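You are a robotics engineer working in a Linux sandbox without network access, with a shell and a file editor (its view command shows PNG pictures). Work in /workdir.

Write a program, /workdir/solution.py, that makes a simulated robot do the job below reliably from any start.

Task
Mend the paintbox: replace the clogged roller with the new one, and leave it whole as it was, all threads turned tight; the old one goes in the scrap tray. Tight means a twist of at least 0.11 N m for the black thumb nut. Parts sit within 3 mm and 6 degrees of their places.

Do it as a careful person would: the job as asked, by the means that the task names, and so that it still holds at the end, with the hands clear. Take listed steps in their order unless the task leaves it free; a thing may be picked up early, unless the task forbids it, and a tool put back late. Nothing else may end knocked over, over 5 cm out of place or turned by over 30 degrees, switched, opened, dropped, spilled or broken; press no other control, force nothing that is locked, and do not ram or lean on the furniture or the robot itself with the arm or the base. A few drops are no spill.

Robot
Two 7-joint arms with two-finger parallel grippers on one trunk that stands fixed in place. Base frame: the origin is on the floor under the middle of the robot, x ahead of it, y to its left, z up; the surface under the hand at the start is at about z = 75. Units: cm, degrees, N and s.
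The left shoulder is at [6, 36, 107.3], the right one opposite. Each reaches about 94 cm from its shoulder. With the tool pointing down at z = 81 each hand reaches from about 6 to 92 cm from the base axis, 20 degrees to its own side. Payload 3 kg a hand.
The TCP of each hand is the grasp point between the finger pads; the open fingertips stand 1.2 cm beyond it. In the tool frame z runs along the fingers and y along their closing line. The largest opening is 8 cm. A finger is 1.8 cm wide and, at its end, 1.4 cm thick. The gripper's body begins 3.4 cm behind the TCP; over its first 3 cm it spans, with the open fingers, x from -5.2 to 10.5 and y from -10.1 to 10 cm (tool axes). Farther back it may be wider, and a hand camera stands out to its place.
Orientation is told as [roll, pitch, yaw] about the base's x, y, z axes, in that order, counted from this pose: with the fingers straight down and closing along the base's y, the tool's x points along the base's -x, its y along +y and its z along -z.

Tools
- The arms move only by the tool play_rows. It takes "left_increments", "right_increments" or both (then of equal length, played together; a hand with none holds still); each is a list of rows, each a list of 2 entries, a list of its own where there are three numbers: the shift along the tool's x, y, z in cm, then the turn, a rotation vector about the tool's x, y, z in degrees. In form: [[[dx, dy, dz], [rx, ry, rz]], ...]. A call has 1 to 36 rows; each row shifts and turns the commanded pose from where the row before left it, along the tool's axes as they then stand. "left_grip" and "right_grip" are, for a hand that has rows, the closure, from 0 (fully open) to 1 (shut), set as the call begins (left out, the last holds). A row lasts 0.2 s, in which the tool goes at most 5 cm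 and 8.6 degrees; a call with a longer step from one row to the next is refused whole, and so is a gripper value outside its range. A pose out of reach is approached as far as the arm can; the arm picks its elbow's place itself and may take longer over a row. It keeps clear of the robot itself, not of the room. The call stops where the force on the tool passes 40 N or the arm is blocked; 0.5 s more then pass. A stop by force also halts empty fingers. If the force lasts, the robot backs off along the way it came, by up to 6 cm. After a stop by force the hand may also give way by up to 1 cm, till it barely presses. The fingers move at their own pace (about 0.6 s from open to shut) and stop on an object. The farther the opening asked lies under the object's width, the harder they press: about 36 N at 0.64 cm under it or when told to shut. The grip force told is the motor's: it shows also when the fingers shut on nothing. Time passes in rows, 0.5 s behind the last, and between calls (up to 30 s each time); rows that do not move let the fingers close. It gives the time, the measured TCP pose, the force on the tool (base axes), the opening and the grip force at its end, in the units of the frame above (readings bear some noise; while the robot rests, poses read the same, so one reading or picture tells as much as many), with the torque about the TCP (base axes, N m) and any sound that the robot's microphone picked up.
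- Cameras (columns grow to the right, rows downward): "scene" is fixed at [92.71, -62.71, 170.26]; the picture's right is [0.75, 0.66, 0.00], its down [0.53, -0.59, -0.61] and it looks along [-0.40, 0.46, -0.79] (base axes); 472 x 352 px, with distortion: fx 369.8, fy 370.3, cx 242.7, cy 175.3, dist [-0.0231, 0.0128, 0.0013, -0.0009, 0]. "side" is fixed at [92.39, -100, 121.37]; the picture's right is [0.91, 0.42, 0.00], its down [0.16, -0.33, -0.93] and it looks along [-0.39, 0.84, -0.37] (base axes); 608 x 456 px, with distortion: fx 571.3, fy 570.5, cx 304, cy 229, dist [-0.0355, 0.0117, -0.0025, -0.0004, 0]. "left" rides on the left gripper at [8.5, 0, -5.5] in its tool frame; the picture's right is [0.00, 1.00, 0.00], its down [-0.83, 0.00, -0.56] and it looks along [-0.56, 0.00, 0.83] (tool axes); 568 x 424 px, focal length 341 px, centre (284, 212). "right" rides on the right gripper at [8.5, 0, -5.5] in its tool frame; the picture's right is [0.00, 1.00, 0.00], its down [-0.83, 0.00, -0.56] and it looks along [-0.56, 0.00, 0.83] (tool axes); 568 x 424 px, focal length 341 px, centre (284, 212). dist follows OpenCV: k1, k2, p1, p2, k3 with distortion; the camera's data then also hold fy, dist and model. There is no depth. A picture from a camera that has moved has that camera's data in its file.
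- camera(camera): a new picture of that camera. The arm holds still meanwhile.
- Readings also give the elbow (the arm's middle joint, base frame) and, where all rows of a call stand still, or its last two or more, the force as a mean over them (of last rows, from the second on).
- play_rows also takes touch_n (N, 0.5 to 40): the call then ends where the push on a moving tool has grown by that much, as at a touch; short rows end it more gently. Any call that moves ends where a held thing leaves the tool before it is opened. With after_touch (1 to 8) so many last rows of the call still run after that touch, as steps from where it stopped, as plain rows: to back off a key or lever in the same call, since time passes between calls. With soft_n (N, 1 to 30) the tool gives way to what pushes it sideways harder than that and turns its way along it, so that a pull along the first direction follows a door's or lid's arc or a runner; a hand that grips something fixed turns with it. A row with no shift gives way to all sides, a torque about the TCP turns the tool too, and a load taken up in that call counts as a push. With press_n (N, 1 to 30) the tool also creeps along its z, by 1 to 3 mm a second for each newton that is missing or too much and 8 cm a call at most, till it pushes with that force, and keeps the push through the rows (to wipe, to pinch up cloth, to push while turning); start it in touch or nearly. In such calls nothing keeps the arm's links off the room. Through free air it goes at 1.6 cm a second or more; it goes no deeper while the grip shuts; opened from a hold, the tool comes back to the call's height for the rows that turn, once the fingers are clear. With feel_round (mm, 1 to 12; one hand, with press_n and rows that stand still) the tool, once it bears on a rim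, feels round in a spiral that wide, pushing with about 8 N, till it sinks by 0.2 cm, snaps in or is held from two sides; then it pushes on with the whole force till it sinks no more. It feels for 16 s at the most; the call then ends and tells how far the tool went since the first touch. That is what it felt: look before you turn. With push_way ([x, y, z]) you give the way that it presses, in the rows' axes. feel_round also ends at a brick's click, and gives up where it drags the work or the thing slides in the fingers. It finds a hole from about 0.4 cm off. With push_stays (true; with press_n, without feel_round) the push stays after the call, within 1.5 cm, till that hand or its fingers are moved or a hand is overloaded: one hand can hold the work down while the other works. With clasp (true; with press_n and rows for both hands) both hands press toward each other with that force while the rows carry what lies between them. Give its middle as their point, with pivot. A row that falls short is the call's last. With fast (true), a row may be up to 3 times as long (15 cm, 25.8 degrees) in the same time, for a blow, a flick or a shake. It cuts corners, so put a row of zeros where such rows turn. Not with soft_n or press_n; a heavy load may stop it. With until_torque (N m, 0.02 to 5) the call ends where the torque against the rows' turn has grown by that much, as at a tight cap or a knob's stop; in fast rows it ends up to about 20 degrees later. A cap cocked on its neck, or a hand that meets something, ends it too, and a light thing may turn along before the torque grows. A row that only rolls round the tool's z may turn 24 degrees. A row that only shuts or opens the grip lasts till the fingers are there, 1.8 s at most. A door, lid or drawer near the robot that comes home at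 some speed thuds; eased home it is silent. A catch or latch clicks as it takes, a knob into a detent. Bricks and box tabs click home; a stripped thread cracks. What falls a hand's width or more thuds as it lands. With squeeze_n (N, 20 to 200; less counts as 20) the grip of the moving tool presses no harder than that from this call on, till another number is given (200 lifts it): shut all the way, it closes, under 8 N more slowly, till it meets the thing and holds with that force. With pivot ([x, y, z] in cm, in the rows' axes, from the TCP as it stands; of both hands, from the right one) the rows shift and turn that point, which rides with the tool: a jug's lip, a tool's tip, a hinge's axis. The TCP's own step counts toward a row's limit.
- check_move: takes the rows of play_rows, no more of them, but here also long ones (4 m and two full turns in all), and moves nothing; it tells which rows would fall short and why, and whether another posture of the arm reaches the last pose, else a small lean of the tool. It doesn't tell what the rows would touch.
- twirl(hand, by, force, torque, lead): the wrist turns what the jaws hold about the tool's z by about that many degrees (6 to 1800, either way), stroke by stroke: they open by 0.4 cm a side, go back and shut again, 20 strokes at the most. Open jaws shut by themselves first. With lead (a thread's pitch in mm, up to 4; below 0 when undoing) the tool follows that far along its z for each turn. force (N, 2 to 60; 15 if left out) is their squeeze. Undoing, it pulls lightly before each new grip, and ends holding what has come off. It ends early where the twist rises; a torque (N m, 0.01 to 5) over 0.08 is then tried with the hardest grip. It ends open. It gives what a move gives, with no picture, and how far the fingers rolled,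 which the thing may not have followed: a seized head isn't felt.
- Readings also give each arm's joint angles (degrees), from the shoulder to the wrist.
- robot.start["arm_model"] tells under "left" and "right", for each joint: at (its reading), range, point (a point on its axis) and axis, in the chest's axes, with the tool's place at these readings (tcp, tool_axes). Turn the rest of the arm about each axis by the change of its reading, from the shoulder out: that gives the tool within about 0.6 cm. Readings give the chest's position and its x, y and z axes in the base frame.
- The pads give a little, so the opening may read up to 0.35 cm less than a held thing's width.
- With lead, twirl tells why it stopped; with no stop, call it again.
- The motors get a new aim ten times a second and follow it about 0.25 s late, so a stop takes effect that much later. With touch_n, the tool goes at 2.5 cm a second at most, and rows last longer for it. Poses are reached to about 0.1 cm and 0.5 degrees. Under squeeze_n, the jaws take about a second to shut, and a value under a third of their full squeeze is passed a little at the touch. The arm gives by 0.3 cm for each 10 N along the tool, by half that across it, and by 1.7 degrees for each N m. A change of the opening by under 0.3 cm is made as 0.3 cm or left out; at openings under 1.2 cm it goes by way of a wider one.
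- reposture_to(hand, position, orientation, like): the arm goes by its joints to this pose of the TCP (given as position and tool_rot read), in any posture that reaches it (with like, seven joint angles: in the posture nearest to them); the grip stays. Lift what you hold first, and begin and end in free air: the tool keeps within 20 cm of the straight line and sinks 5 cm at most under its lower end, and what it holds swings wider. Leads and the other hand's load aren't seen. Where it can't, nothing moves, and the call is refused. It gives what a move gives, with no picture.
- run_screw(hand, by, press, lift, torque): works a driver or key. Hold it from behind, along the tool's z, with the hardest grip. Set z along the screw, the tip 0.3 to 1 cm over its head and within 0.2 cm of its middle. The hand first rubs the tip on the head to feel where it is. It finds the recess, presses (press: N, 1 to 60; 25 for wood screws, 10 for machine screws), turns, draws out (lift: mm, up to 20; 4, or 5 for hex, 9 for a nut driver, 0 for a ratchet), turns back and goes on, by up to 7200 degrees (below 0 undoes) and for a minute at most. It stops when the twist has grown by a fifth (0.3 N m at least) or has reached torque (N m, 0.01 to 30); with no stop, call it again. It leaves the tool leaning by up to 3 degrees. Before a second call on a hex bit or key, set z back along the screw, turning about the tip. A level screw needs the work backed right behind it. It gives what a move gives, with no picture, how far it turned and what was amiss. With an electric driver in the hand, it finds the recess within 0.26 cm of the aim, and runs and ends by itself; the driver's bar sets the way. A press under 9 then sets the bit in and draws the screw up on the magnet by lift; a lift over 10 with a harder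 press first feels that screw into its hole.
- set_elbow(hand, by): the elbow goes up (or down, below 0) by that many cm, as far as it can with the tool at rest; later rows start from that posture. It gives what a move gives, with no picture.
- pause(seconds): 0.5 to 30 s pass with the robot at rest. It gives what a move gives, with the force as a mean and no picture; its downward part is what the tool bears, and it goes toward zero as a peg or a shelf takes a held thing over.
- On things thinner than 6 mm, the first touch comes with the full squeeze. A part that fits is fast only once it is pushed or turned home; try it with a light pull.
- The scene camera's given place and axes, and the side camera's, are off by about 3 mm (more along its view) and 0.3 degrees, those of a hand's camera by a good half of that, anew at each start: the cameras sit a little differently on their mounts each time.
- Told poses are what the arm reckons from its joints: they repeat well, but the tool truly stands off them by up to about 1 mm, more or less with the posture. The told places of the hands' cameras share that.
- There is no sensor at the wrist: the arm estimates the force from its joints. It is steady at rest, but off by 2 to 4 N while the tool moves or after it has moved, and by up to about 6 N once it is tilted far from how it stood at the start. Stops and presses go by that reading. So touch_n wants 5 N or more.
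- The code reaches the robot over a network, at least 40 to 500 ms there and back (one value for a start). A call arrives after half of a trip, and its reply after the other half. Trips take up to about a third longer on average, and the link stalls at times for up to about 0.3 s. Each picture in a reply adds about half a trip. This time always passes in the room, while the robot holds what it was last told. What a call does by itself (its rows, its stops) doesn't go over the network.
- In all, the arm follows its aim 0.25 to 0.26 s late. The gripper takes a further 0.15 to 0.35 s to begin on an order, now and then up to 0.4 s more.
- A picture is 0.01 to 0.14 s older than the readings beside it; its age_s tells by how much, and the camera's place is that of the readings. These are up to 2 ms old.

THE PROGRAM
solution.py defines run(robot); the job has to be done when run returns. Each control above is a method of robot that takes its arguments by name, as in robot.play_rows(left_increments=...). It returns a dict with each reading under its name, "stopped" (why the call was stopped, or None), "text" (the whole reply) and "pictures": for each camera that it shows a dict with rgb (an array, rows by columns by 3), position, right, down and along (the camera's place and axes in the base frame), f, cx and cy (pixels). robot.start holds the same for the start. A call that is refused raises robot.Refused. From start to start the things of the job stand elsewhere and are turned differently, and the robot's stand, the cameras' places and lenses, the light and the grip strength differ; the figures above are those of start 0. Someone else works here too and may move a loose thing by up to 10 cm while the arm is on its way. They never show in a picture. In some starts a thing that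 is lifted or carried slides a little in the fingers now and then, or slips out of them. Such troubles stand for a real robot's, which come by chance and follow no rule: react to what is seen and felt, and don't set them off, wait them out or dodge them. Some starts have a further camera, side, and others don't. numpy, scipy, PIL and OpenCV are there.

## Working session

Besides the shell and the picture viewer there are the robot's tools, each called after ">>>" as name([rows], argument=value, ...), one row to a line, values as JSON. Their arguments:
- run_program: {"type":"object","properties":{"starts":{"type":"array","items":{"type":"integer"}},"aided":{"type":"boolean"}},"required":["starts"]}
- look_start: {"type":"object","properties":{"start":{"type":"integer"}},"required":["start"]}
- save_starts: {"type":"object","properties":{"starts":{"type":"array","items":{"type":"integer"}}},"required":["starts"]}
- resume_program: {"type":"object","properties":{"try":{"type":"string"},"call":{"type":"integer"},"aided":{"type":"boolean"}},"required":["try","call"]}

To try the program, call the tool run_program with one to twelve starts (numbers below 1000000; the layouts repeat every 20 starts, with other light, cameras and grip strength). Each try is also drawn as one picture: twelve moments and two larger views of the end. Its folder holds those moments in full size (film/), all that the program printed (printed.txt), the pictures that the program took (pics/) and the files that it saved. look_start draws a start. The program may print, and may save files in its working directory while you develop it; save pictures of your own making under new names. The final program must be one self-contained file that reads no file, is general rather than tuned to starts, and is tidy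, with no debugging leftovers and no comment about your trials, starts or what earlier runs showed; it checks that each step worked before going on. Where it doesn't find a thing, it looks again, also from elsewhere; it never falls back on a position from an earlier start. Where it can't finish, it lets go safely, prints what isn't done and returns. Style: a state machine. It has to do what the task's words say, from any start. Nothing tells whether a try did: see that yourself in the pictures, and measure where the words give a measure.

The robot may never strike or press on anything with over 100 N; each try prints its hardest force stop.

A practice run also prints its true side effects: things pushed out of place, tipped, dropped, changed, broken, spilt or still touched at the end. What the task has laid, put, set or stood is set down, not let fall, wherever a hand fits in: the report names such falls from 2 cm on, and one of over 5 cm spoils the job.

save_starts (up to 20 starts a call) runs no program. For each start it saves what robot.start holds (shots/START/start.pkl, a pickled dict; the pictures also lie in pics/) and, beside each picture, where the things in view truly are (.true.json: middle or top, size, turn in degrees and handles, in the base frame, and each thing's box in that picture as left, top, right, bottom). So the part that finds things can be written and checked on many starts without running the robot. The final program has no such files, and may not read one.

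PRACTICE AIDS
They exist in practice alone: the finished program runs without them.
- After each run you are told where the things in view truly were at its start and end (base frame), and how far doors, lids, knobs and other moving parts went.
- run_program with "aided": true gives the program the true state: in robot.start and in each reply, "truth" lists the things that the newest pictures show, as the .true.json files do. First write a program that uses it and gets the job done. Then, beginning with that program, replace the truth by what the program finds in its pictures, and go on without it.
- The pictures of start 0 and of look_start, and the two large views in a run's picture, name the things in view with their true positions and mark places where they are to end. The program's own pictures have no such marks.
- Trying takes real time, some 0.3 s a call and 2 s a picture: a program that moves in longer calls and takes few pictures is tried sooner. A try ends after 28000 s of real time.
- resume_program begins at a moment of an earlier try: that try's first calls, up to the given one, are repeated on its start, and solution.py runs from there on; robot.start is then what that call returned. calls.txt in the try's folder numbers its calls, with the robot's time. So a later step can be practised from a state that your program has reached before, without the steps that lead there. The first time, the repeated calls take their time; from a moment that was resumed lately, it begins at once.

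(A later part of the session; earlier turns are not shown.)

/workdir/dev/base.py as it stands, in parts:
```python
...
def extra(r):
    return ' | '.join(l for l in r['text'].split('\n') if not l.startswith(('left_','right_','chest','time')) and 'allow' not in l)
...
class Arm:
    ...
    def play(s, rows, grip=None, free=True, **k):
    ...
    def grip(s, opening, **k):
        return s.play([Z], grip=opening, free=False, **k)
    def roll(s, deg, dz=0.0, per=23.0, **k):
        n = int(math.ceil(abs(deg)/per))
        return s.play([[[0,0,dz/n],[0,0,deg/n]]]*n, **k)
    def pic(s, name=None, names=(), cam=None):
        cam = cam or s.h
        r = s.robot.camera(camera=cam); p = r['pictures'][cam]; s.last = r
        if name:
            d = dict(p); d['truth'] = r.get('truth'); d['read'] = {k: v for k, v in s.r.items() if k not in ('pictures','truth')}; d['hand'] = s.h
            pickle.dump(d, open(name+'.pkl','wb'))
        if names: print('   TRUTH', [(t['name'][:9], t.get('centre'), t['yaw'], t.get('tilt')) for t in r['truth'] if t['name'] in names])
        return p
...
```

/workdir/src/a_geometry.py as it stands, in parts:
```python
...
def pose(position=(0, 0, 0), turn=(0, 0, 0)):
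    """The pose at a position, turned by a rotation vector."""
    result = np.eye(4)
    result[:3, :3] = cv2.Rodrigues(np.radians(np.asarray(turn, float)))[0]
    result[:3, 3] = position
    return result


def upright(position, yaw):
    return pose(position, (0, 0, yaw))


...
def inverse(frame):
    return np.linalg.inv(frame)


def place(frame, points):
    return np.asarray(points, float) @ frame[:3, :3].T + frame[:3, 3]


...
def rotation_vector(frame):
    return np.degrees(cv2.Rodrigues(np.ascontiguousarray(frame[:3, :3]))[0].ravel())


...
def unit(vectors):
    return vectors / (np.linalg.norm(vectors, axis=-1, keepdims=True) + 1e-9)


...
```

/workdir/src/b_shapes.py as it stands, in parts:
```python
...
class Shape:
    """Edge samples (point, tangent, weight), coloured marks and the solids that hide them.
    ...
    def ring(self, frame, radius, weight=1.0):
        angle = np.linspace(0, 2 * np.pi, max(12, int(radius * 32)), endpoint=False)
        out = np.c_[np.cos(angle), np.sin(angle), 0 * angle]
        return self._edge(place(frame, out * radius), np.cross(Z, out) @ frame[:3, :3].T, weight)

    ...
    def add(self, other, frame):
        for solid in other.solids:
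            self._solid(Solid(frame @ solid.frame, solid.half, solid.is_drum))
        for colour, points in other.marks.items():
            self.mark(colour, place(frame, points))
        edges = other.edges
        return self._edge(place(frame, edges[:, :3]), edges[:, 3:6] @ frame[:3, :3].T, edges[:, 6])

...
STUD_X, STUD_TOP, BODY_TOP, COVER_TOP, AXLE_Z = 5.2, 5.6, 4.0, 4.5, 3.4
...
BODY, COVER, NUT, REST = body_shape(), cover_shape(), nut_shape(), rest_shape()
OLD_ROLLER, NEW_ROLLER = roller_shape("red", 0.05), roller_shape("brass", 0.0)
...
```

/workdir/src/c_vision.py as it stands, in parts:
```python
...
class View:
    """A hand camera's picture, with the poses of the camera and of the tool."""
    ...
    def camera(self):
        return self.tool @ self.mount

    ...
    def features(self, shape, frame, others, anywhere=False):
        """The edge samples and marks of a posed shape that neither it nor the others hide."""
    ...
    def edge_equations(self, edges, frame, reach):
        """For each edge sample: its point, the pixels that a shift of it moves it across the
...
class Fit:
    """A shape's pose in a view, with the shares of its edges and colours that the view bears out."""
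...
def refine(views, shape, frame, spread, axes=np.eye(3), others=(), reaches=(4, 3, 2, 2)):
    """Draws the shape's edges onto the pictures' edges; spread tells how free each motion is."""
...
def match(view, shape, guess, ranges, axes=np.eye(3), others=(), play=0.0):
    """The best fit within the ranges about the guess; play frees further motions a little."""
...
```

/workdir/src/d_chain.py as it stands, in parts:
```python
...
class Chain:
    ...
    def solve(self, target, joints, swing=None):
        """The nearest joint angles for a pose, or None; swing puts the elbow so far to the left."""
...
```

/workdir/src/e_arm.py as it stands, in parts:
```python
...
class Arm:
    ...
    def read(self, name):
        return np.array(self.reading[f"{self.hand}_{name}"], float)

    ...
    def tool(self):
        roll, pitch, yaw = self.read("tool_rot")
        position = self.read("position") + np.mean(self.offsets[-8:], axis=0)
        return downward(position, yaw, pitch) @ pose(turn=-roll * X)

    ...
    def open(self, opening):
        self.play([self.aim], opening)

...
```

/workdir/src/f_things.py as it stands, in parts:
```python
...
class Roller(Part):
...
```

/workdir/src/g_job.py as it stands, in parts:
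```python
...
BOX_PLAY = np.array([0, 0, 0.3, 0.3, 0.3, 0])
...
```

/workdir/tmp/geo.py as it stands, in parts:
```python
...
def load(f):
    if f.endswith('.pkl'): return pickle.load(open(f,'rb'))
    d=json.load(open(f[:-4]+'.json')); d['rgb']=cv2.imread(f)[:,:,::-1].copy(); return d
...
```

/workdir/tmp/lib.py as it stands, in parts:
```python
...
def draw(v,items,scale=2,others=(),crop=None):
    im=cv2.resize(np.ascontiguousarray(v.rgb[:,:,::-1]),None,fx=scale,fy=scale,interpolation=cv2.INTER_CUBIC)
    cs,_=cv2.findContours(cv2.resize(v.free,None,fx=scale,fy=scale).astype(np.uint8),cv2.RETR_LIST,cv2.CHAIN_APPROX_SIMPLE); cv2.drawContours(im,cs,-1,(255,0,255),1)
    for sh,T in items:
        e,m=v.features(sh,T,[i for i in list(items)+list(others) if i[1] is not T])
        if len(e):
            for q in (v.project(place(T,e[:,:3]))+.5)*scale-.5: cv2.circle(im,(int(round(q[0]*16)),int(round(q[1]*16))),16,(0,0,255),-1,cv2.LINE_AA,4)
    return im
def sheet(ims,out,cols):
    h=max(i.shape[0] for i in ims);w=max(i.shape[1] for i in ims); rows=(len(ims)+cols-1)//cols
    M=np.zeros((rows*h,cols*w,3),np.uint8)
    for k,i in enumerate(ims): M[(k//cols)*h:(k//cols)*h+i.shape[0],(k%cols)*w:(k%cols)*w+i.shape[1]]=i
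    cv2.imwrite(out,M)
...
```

```bash
cd /workdir; cat > dev/e9.py <<'E'
def run(robot):
    A = Arm(robot, 'right')
    def T(): return A.r['right_ft_torque'][2]
    def tr():
        p = A.pic(); t = A.last['truth']
        n = min((x for x in t if x['name']=='black thumb nut'), key=lambda x: np.linalg.norm(np.array(x['centre'][:2])-A.p[:2]))
        b = [x for x in t if x['name']=='paintbox'][0]
        return 'nut %s box %s camyaw %.2f G%.0f' % (n['yaw'], b['yaw'], math.degrees(math.atan2(p['right'][1], p['right'][0])), A.r['right_grasp_force'])
    def steps(n, d=2):
        out = []
        for i in range(n): A.roll(d, free=False); out.append(T())
        return '%s mean %.2f' % (out, np.mean(out))
    def still(n):
        out = []
        for i in range(n): A.play([Z], free=False); out.append(T())
        return '%s mean %.2f' % (out, np.mean(out))
    print('open', still(10), tr())
    A.grip(0, squeeze_n=20)
    for i in range(6): print('20N', steps(3), tr())
    print('still', still(8), tr())
    A.grip(2.75); print('open', still(8), tr())
    for sq in (30, 200):
        A.grip(0, squeeze_n=sq)
        for i in range(3): print(sq, steps(4), tr())
        print('still', still(8), tr())
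        for i in range(3):
            A.r = robot.pause(seconds=2); print('pause', T(), end=' ')
        print(extra(A.r))
        A.grip(2.75); print('open', still(8), tr())
    for sq, per in ((30, 23), (30, 5), (200, 23), (200, 5)):
        A.grip(0, squeeze_n=200); A.roll(-60, free=False); print('undone', tr())
        A.grip(2.75); A.roll(-30, free=False); A.grip(0, squeeze_n=sq)
        A.roll(90, per=per, free=False); print('stroke', sq, per, T(), tr(), still(6))
        print('  steps', steps(6), tr())
        A.grip(2.75); print('  open', still(6), tr()); A.roll(-12, free=False)
    for i in range(4):
        A.grip(0, squeeze_n=200); A.roll(60, per=2, free=False, until_torque=0.15); print('until', T(), extra(A.r)[:60], tr())
        A.grip(2.75); A.roll(-20, free=False)
E
cat dev/base.py dev/e9.py > solution.py
```

```text
(no output)
```

>>> resume_program(try="014_start28", call=427, aided=true)

```text
start 28: the program ran to its end; ended at 885 s after 271 calls; force stops 0; side effects: none; picture: runs/015_start28/film.png
truly, at the start (base frame, cm): paintbox middle [63.9, -11.5, 77.8], turned 109.0 degrees; new roller middle [67.4, -26.1, 77.7], turned 85.0 degrees; roller cover middle [63.9, -11.5, 80.0], turned 109.0 degrees; black thumb nut middle [65.5, -16.4, 80.2], turned 109.0 degrees; black thumb nut middle [62.2, -6.5, 80.2], turned 109.0 degrees; clogged roller middle [63.9, -11.5, 78.4], turned 109.0 degrees; scrap tin top [48.9, 10.7, 75.4], turned -129.0 degrees; leaflet middle [51.7, -54.5, 88.3], turned -83.0 degrees; scrap tray middle [48.9, 10.7, 76.4], turned -129.0 degrees; roller rest middle [67.4, -26.1, 76.4], turned 85.0 degrees; brown whisker middle [68.8, 10.5, 75.6], turned -62.0 degrees
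truly, at the end (base frame, cm): paintbox middle [63.8, -11.5, 77.8], turned 108.0 degrees; new roller middle [63.8, -11.5, 78.4], turned 108.0 degrees; roller cover middle [63.9, -11.5, 80.0], turned 108.0 degrees; black thumb nut middle [65.4, -16.5, 80.2], turned -179.0 degrees; black thumb nut middle [47.6, -5.1, 75.7], turned 64.0 degrees; clogged roller middle [49.2, 10.6, 77.0], turned 6.0 degrees; scrap tin top [48.9, 10.7, 75.4], turned -129.0 degrees; roller rest middle [67.4, -26.1, 76.4], turned 85.0 degrees; leather patch middle [78.7, -20.3, 75.6], turned 105.0 degrees; leather patch middle [78.7, -20.5, 75.4], turned 107.0 degrees; leather patch middle [78.8, -20.1, 75.3], turned 104.0 degrees; leather patch middle [78.7, -20.5, 75.2], turned 107.0 degrees; pattern sheet middle [78.8, -5.4, 75.0], its own corners [[85.2, -5.1, 75.2], [80.6, 0.7, 75.0], [72.3, -5.8, 75.0], [76.9, -11.6, 75.0]], 100% lying open; memo pad middle [78.8, -4.3, 75.4], turned 136.0 degrees; brown whisker middle [69.4, 5.5, 75.6], turned 74.0 degrees; thread spool middle [87.9, -11.7, 77.4], turned 58.0 degrees
truly, parts that move: rivet press lever turns from 0 (shut) to 55 (open) degrees: -0 at the start, -0 to -0 on the way, -0 at the end; rivet press ram slides from 0 (shut) to 26 (open) mm: -0 at the start, -0 to -0 on the way, -0 at the end; hot stamp lever turns from 0 (shut) to 55 (open) degrees: -0 at the start, -0 to -0 on the way, -0 at the end
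] mean -0.06 nut -179.0 box 108.0 camyaw -146.22 G29
pause -0.07 pause -0.04 pause -0.09 
open [0.01, 0.0, -0.01, 0.0, 0.0, -0.01, 0.0, -0.01] mean -0.00 nut -179.0 box 108.0 camyaw -146.23 G0
200 [0.06, 0.13, 0.03, 0.09] mean 0.08 nut -179.0 box 108.0 camyaw -154.07 G29
200 [0.21, 0.29, 0.2, 0.15] mean 0.21 nut -179.0 box 108.0 camyaw -161.70 G29
200 [0.28, 0.16, 0.2, 0.2] mean 0.21 nut -179.0 box 108.0 camyaw -169.82 G29
still [0.08, 0.12, 0.05, 0.06, 0.06, 0.08, 0.05, 0.05] mean 0.07 nut -179.0 box 108.0 camyaw -170.10 G29
pause -0.01 pause 0.1 pause 0.04 
open [0.01, 0.0, 0.0, 0.01, 0.02, 0.01, 0.01, 0.01] mean 0.01 nut -179.0 box 108.0 camyaw -170.10 G0
undone nut -123.0 box 108.0 camyaw -110.31 G29
stroke 30 23 -0.06 nut 178.0 box 108.0 camyaw -170.07 G30 [-0.09, -0.06, -0.04, -0.05, -0.07, -0.04] mean -0.06
  steps [0.18, 0.12, 0.22, 0.11, 0.26, 0.08] mean 0.16 nut 178.0 box 108.0 camyaw 178.10 G29
  open [-0.08, -0.07, -0.08, -0.07, -0.08, -0.08] mean -0.08 nut 178.0 box 108.0 camyaw 178.06 G0
undone nut -159.0 box 108.0 camyaw -109.80 G29
stroke 30 5 0.01 nut 180.0 box 108.0 camyaw -170.00 G29 [-0.08, -0.11, -0.13, -0.14, -0.16, -0.2] mean -0.14
  steps [0.05, 0.07, 0.12, 0.14, 0.14, -0.03] mean 0.08 nut 180.0 box 108.0 camyaw 177.95 G29
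  open [-0.11, -0.12, -0.13, -0.13, -0.13, -0.13] mean -0.12 nut 180.0 box 108.0 camyaw 177.91 G0
undone nut -123.0 box 108.0 camyaw -110.19 G30
stroke 200 23 -0.01 nut 178.0 box 108.0 camyaw -170.12 G29 [-0.09, -0.08, -0.08, -0.11, -0.08, -0.04] mean -0.08
  steps [0.08, 0.12, 0.12, 0.16, 0.17, 0.01] mean 0.11 nut 178.0 box 108.0 camyaw 178.01 G29
  open [-0.12, -0.13, -0.13, -0.13, -0.14, -0.14] mean -0.13 nut 178.0 box 108.0 camyaw 177.95 G0
undone nut -159.0 box 108.0 camyaw -110.08 G29
stroke 200 5 0.14 nut -180.0 box 108.0 camyaw -169.86 G29 [0.09, 0.04, 0.05, 0.0, -0.01, -0.03] mean 0.02
  steps [0.16, 0.25, 0.23, 0.12, 0.11, 0.12] mean 0.17 nut 180.0 box 108.0 camyaw 177.95 G29
  open [0.12, 0.13, 0.11, 0.13, 0.12, 0.12] mean 0.12 nut 180.0 box 108.0 camyaw 177.99 G0
until 0.04 stopped in row 2 (right hand): the torque grew by the amount nut 180.0 box 108.0 camyaw -170.55 G30
until -0.2 stopped in row 2 (right hand): the torque grew by the amount nut 180.0 box 108.0 camyaw -151.63 G30
until -0.08 stopped in row 2 (right hand): the torque grew by the amount nut 180.0 box 108.0 camyaw -131.59 G29
until -0.13 stopped in row 2 (right hand): the torque grew by the amount nut -179.0 box 108.0 camyaw -112.51 G29
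```

```bash
cd /workdir; head -18 runs/015_start28/printed.txt; grep -n "left_grasp_force\|grasp" runs/014_start0/printed.txt | head -3
```

```text
open [-0.15, -0.14, -0.13, -0.15, -0.14, -0.13, -0.14, -0.13, -0.14, -0.13] mean -0.14 nut -167.0 box 108.0 camyaw -86.14 G0
20N [-0.06, -0.09, -0.04] mean -0.06 nut -172.0 box 108.0 camyaw -91.75 G17
20N [-0.03, 0.04, 0.06] mean 0.02 nut -176.0 box 108.0 camyaw -97.83 G17
20N [0.11, -0.06, 0.12] mean 0.06 nut -176.0 box 108.0 camyaw -103.77 G17
20N [-0.07, -0.12, -0.12] mean -0.10 nut -177.0 box 108.0 camyaw -110.00 G17
20N [-0.02, 0.11, 0.28] mean 0.12 nut -177.0 box 108.0 camyaw -115.97 G17
20N [0.22, 0.19, -0.14] mean 0.09 nut -177.0 box 108.0 camyaw -122.21 G16
still [-0.22, -0.16, -0.19, -0.17, -0.23, -0.24, -0.24, -0.29] mean -0.22 nut -177.0 box 108.0 camyaw -122.36 G16
open [-0.23, -0.24, -0.24, -0.24, -0.23, -0.24, -0.25, -0.23] mean -0.24 nut -177.0 box 108.0 camyaw -122.36 G0
30 [0.11, 0.12, 0.05, 0.01] mean 0.07 nut -178.0 box 108.0 camyaw -129.75 G29
30 [-0.01, 0.35, 0.2, 0.21] mean 0.19 nut -179.0 box 108.0 camyaw -137.61 G29
30 [0.1, 0.2, 0.21, 0.04] mean 0.14 nut -179.0 box 108.0 camyaw -146.00 G29
still [0.02, -0.07, -0.05, -0.03, -0.09, -0.11, -0.06, -0.07] mean -0.06 nut -179.0 box 108.0 camyaw -146.22 G29
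pause -0.07 pause -0.04 pause -0.09 
open [0.01, 0.0, -0.01, 0.0, 0.0, -0.01, 0.0, -0.01] mean -0.00 nut -179.0 box 108.0 camyaw -146.23 G0
200 [0.06, 0.13, 0.03, 0.09] mean 0.08 nut -179.0 box 108.0 camyaw -154.07 G29
200 [0.21, 0.29, 0.2, 0.15] mean 0.21 nut -179.0 box 108.0 camyaw -161.70 G29
200 [0.28, 0.16, 0.2, 0.2] mean 0.21 nut -179.0 box 108.0 camyaw -169.82 G29
```

```bash
cd /workdir; cat >> tmp/lib.py <<'E'
def rv(run,n):
    d=pickle.load(open(f'/workdir/runs/{run}/view_{n:03d}.pkl','rb')); rgb=cv2.imdecode(d['png'],1)
    v=View(dict(rgb=rgb,f=d['f'],cx=d['centre'][0]+.5,cy=d['centre'][1]+.5),d['tool'],d['mount'],d['opening'],d['tint']); v.rgb=rgb; v.truth=d['truth']; v.opening=d['opening']; return v
def show(run,ns,out='tmp/a.png',cols=3,scale=1):
    sheet([cv2.resize(np.ascontiguousarray(rv(run,n).rgb[:,:,::-1]),None,fx=scale,fy=scale,interpolation=cv2.INTER_CUBIC) for n in ns],out,cols)
E
python3 -c "
exec(open('tmp/lib.py').read())
ims=[]
for r in ('014_start0','014_start28'):
  for n in (52,53,54):
    v=rv(r,n); ims.append(cv2.resize(np.ascontiguousarray(v.rgb[150:424,134:434,::-1]),None,fx=1.7,fy=1.7,interpolation=cv2.INTER_CUBIC)); print(v.tool[:3,3].round(2),v.opening,[t for t in v.truth if 'clogged' in t['name']])
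sheet(ims,'tmp/a.png',3)"; tail -22 runs/014_start0/calls.txt
```

```text
[48.89  2.56 84.55] 3.12 [{'name': 'clogged roller', 'centre': [48.8, 2.4, 84.2], 'size': [3.2, 5.4, 3.2], 'yaw': 45.0, 'tilt': 0, 'foot_top_z': [82.6, 85.8]}]
[39.74 23.68 84.47] 3.12 [{'name': 'clogged roller', 'centre': [39.7, 23.5, 84.1], 'size': [3.2, 5.4, 3.2], 'yaw': 32.0, 'tilt': 3, 'foot_top_z': [82.4, 85.9]}]
[40.02 23.56 80.89] 3.12 [{'name': 'clogged roller', 'centre': [40.0, 23.4, 80.5], 'size': [3.2, 5.4, 3.2], 'yaw': 33.0, 'tilt': 13, 'foot_top_z': [78.4, 82.7]}]
[ 63.75 -11.37  84.49] 3.12 [{'name': 'clogged roller', 'centre': [63.9, -11.5, 84.2], 'size': [3.2, 5.4, 3.2], 'yaw': 109.0, 'tilt': 0, 'foot_top_z': [82.6, 85.8]}]
[48.58 11.08 84.52] 3.12 [{'name': 'clogged roller', 'centre': [48.7, 11.0, 84.2], 'size': [3.2, 5.4, 3.2], 'yaw': 6.0, 'tilt': 1, 'foot_top_z': [82.6, 85.8]}]
[48.83 10.59 80.46] 3.12 [{'name': 'clogged roller', 'centre': [49.0, 10.6, 80.1], 'size': [3.2, 5.4, 3.2], 'yaw': 6.0, 'tilt': 1, 'foot_top_z': [78.5, 81.7]}]
242 401.4 s play_rows
243 402.3 s play_rows
244 402.4 s camera
245 404.0 s play_rows
246 409.1 s play_rows
247 410.0 s play_rows
248 410.1 s camera
249 413.8 s play_rows
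250 414.6 s play_rows
251 414.8 s camera
252 417.1 s play_rows
253 418.4 s play_rows
254 420.7 s play_rows
255 421.7 s play_rows
256 422.6 s play_rows
257 422.7 s camera
258 425.0 s play_rows
259 425.9 s play_rows
260 426.1 s camera
261 428.2 s play_rows
262 429.0 s play_rows
263 429.2 s camera
```

View /workdir/tmp/a.png

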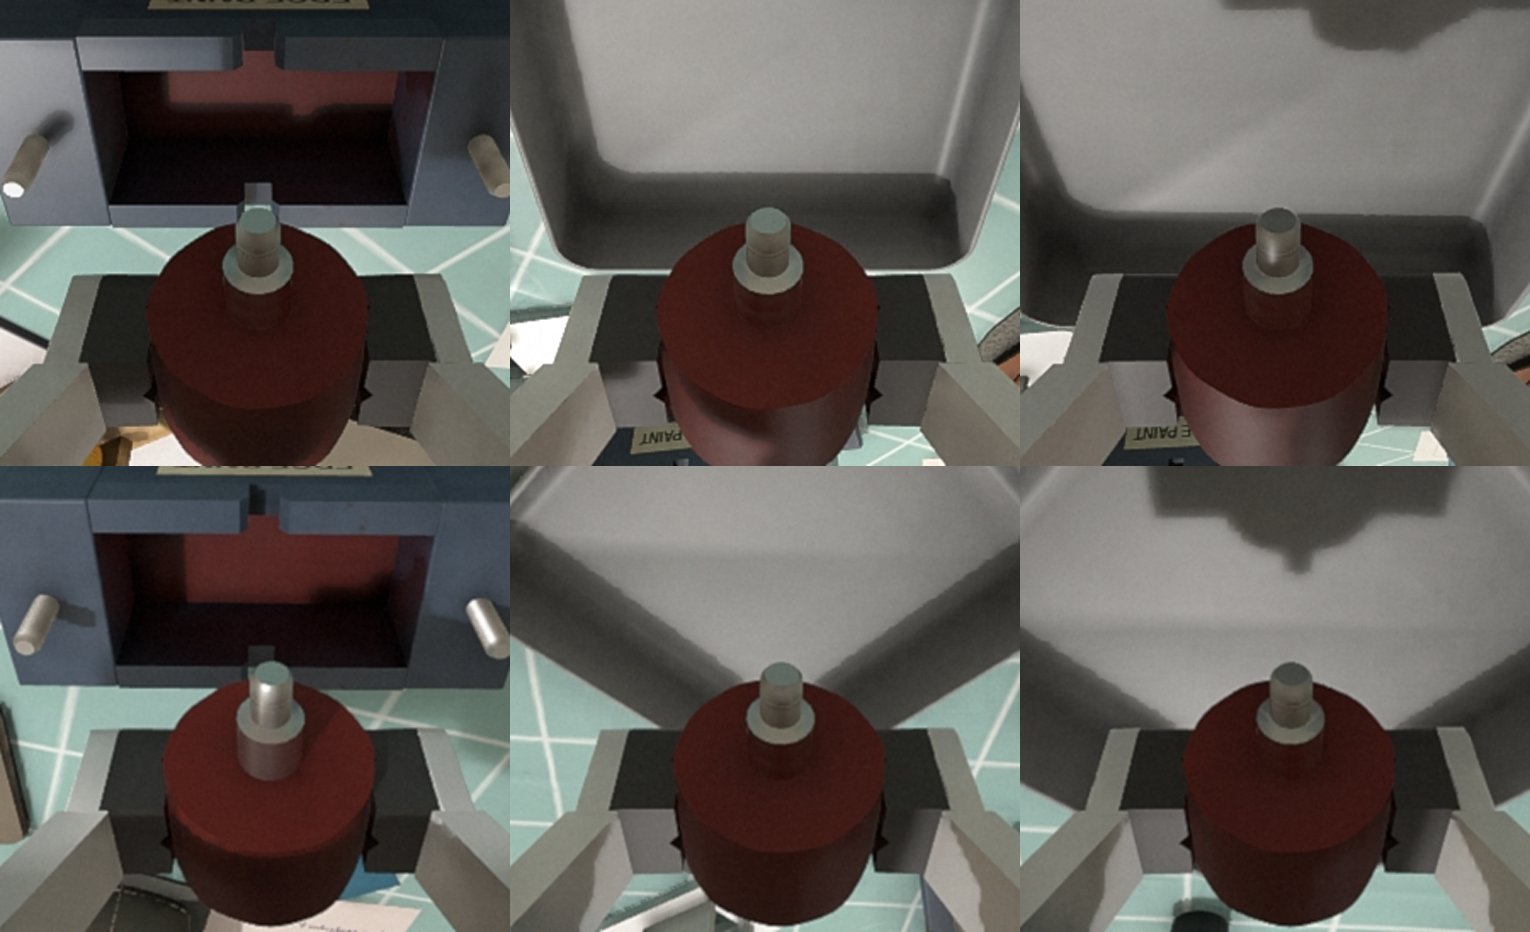

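```bash
cd /workdir; cat > tmp/h1.py <<'E'
exec(open('tmp/lib.py').read())
ims=[]
for r,n,sh in (('014_start0',52,OLD_ROLLER),('014_start0',54,OLD_ROLLER),('014_start28',53,OLD_ROLLER),('014_start28',64,NEW_ROLLER)):
    v=rv(r,n); F=v.tool@Roller.GRIPS[0]
    f0=Fit(v,sh,F); F1=refine([v],sh,F,np.array([.3,.05,.3,.3,3,.3]),v.tool[:3,:3],reaches=(6,4,3,2)); f1=Fit(v,sh,F1); L=inverse(v.tool)@F1
    print(r,n,'nominal %.2f refined %.2f'%(f0.support,f1.support),L[:3,3].round(2),rotation_vector(L@inverse(Roller.GRIPS[0])).round(1))
    for G in (F,F1): ims.append(draw(v,[(sh,G)],scale=2.5)[600:1060,480:960])
sheet(ims,'tmp/a.png',4)
E
python3 tmp/h1.py
```

```text
014_start0 52 nominal 0.64 refined 0.80 [-0.09 -0.01  0.41] [-0.  -0.2 -0. ]
014_start0 54 nominal 0.65 refined 0.83 [-0.11 -0.01  0.44] [0.  0.1 0. ]
014_start28 53 nominal 0.70 refined 0.86 [-0.1  -0.    0.42] [-0.  -0.3  0.2]
014_start28 64 nominal 0.67 refined 0.87 [-0.05  0.    0.39] [ 0.   0.  -0.3]
```

View /workdir/tmp/a.png

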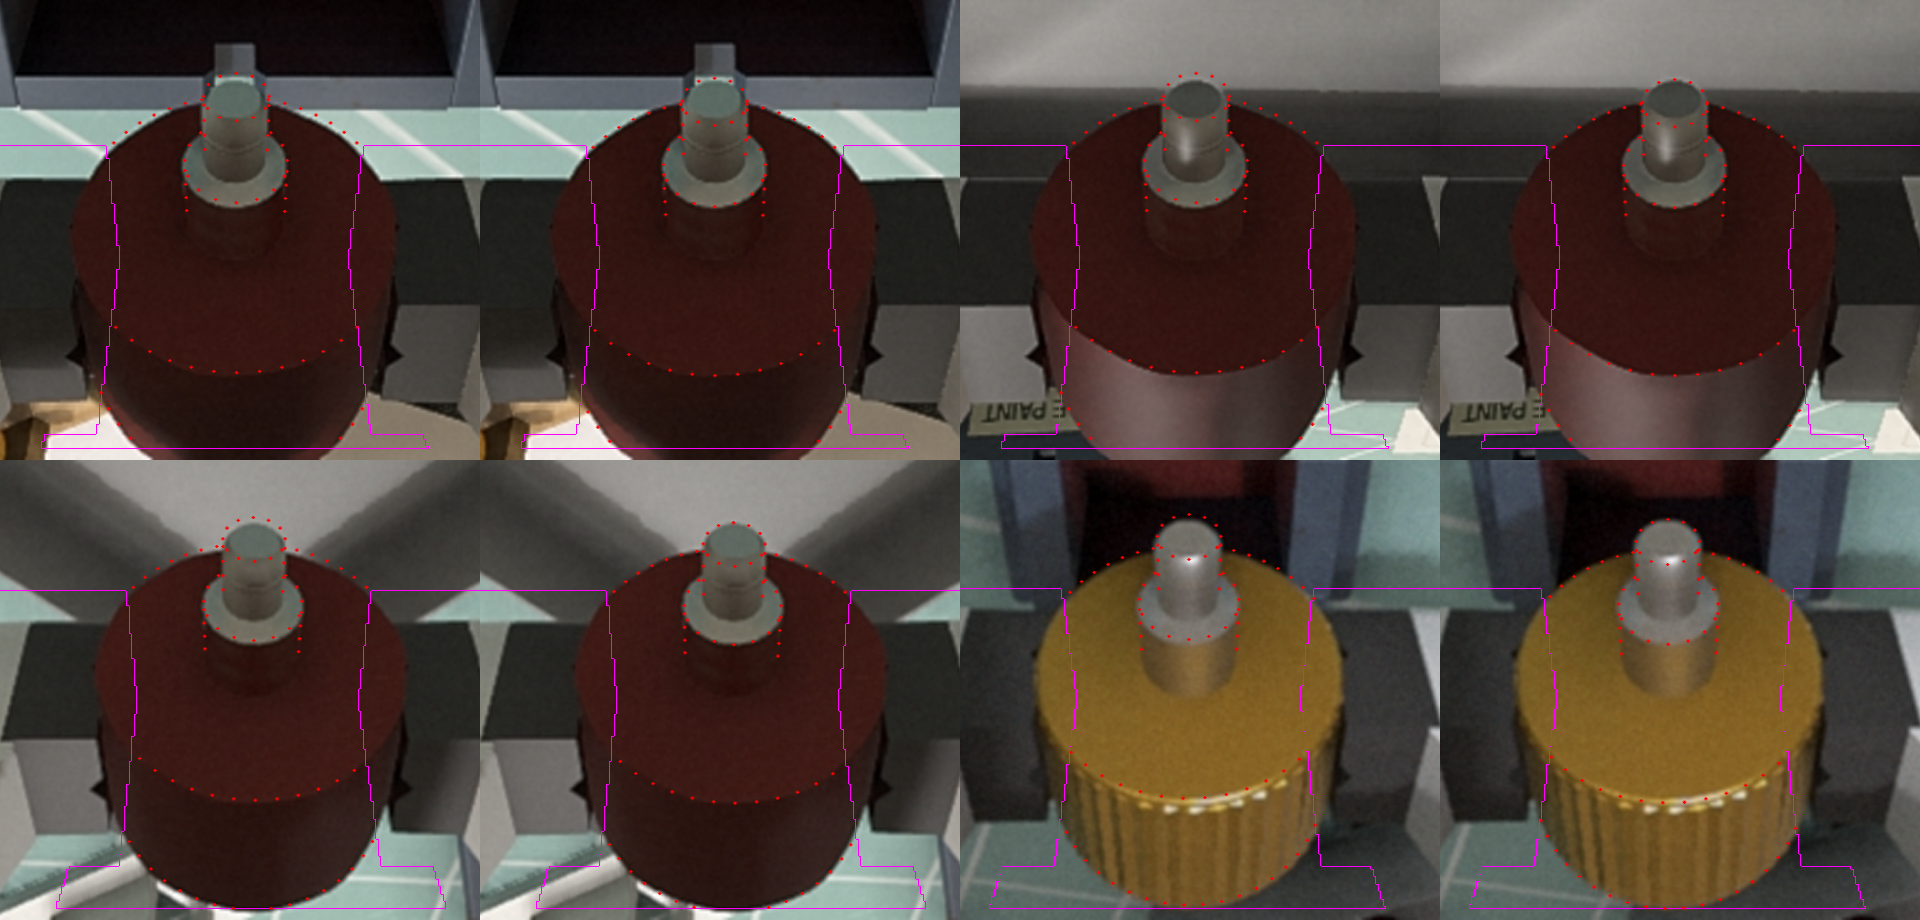

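```bash
cd /workdir; cat > tmp/h2.py <<'E'
exec(open('tmp/lib.py').read())
def ringfit(v,F,full,y,r):
    best=[]
    s=Shape().ring(pose((0,y,0),(90,0,0)),r); s.solids=full.solids
    e=v.features(s,F,[])[0]; n=len(s.edges)
    e=e[np.abs(e[:,4])<0.5]
    if len(e)<4: return None
    pts,sl,off,w=v.edge_equations(e,F,4)
    rad=unit(e[:,:3]*(1,0,1))@F[:3,:3].T
    A=np.c_[sl@F[:3,1]*np.sign(y),(sl*rad).sum(1)]
    x=np.linalg.solve(A.T*w@A+np.diag([1,1]),A.T@(w*off)); return x.round(2).tolist(),len(e)
for r,n,sh,c in [(r,n,OLD_ROLLER,.05) for r in('014_start0','014_start28') for n in (52,53,54)]+[('014_start28',n,NEW_ROLLER,0) for n in(63,64,65)]:
    v=rv(r,n); F=v.tool@Roller.GRIPS[0]; sgn=np.sign(place(inverse(F),v.camera[:3,3])[1])
    print(r,n,[ringfit(v,F,sh,sgn*y,rr) for y,rr in((2.7,.3),(1.83,.5),(1+c/2,1.6+c),(-1-c/2,1.6+c))])
print('box views')
for r in('014_start0','014_start28'):
  for n in (50,51):
    v=rv(r,n); t=[t for t in v.truth if t['name']=='paintbox'][0]
    B=match(v,BODY,upright((*t['centre'][:2],75),t['yaw']),(.5,.5,0,0,0,2),play=BOX_PLAY).frame; F=B@pose(AXLE_Z*Z)
    full=Shape().add(OLD_ROLLER,np.eye(4)).add(BODY,pose(-AXLE_Z*Z))
    for sgn in(1,-1): print(r,n,sgn,[ringfit(v,F,full,sgn*y,rr) for y,rr in((2.7,.3),(1.83,.5),(1.025,1.65))])
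E
python3 tmp/h2.py
```

```text
014_start0 52 [([-0.01, -0.01], 12), ([-0.05, 0.01], 13), ([-0.06, -0.01], 27), ([0.05, -0.0], 7)]
014_start0 53 [([-0.04, -0.03], 12), ([-0.05, 0.01], 13), ([-0.05, -0.01], 27), ([0.11, -0.02], 7)]
014_start0 54 [([-0.04, -0.04], 12), ([-0.05, 0.01], 13), ([-0.06, -0.01], 27), ([0.07, -0.01], 7)]
014_start28 52 [([-0.03, -0.02], 12), ([-0.04, 0.01], 13), ([-0.06, -0.01], 25), ([0.05, 0.0], 16)]
014_start28 53 [([-0.04, -0.03], 12), ([-0.04, 0.01], 13), ([-0.07, -0.02], 25), ([0.05, -0.0], 16)]
014_start28 54 [([-0.03, -0.04], 12), ([-0.04, 0.01], 13), ([-0.07, -0.02], 25), ([0.06, -0.0], 16)]
014_start28 63 [([-0.03, -0.02], 12), ([-0.05, 0.01], 13), ([-0.07, -0.01], 28), ([-0.01, 0.02], 18)]
014_start28 64 [([-0.06, -0.01], 12), ([-0.05, 0.01], 13), ([-0.04, -0.01], 28), ([0.03, 0.02], 18)]
014_start28 65 [([-0.03, -0.03], 12), ([-0.05, 0.01], 13), ([-0.04, -0.01], 28), ([0.01, 0.02], 18)]
box views
014_start0 50 1 [([-0.01, 0.24], 32), ([-0.01, 0.03], 42), ([-0.0, 0.0], 60)]
014_start0 50 -1 [([0.01, 0.24], 32), ([0.0, 0.04], 42), ([0.0, 0.02], 60)]
014_start0 51 1 [([0.44, -0.28], 32), ([-0.01, 0.01], 37), ([-0.02, 0.01], 65)]
014_start0 51 -1 [([-0.44, -0.28], 32), ([-0.44, -0.28], 32), ([0.02, 0.02], 58)]
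014_start28 50 1 [([0.01, 0.2], 32), ([0.0, 0.04], 42), ([0.0, 0.03], 60)]
014_start28 50 -1 [([-0.01, 0.2], 32), ([-0.01, 0.07], 42), ([-0.0, 0.02], 59)]
014_start28 51 1 [([0.51, -0.32], 32), ([-0.02, 0.01], 37), ([-0.02, 0.01], 65)]
014_start28 51 -1 [([-0.51, -0.32], 32), ([-0.51, -0.32], 32), ([0.03, 0.02], 58)]
```

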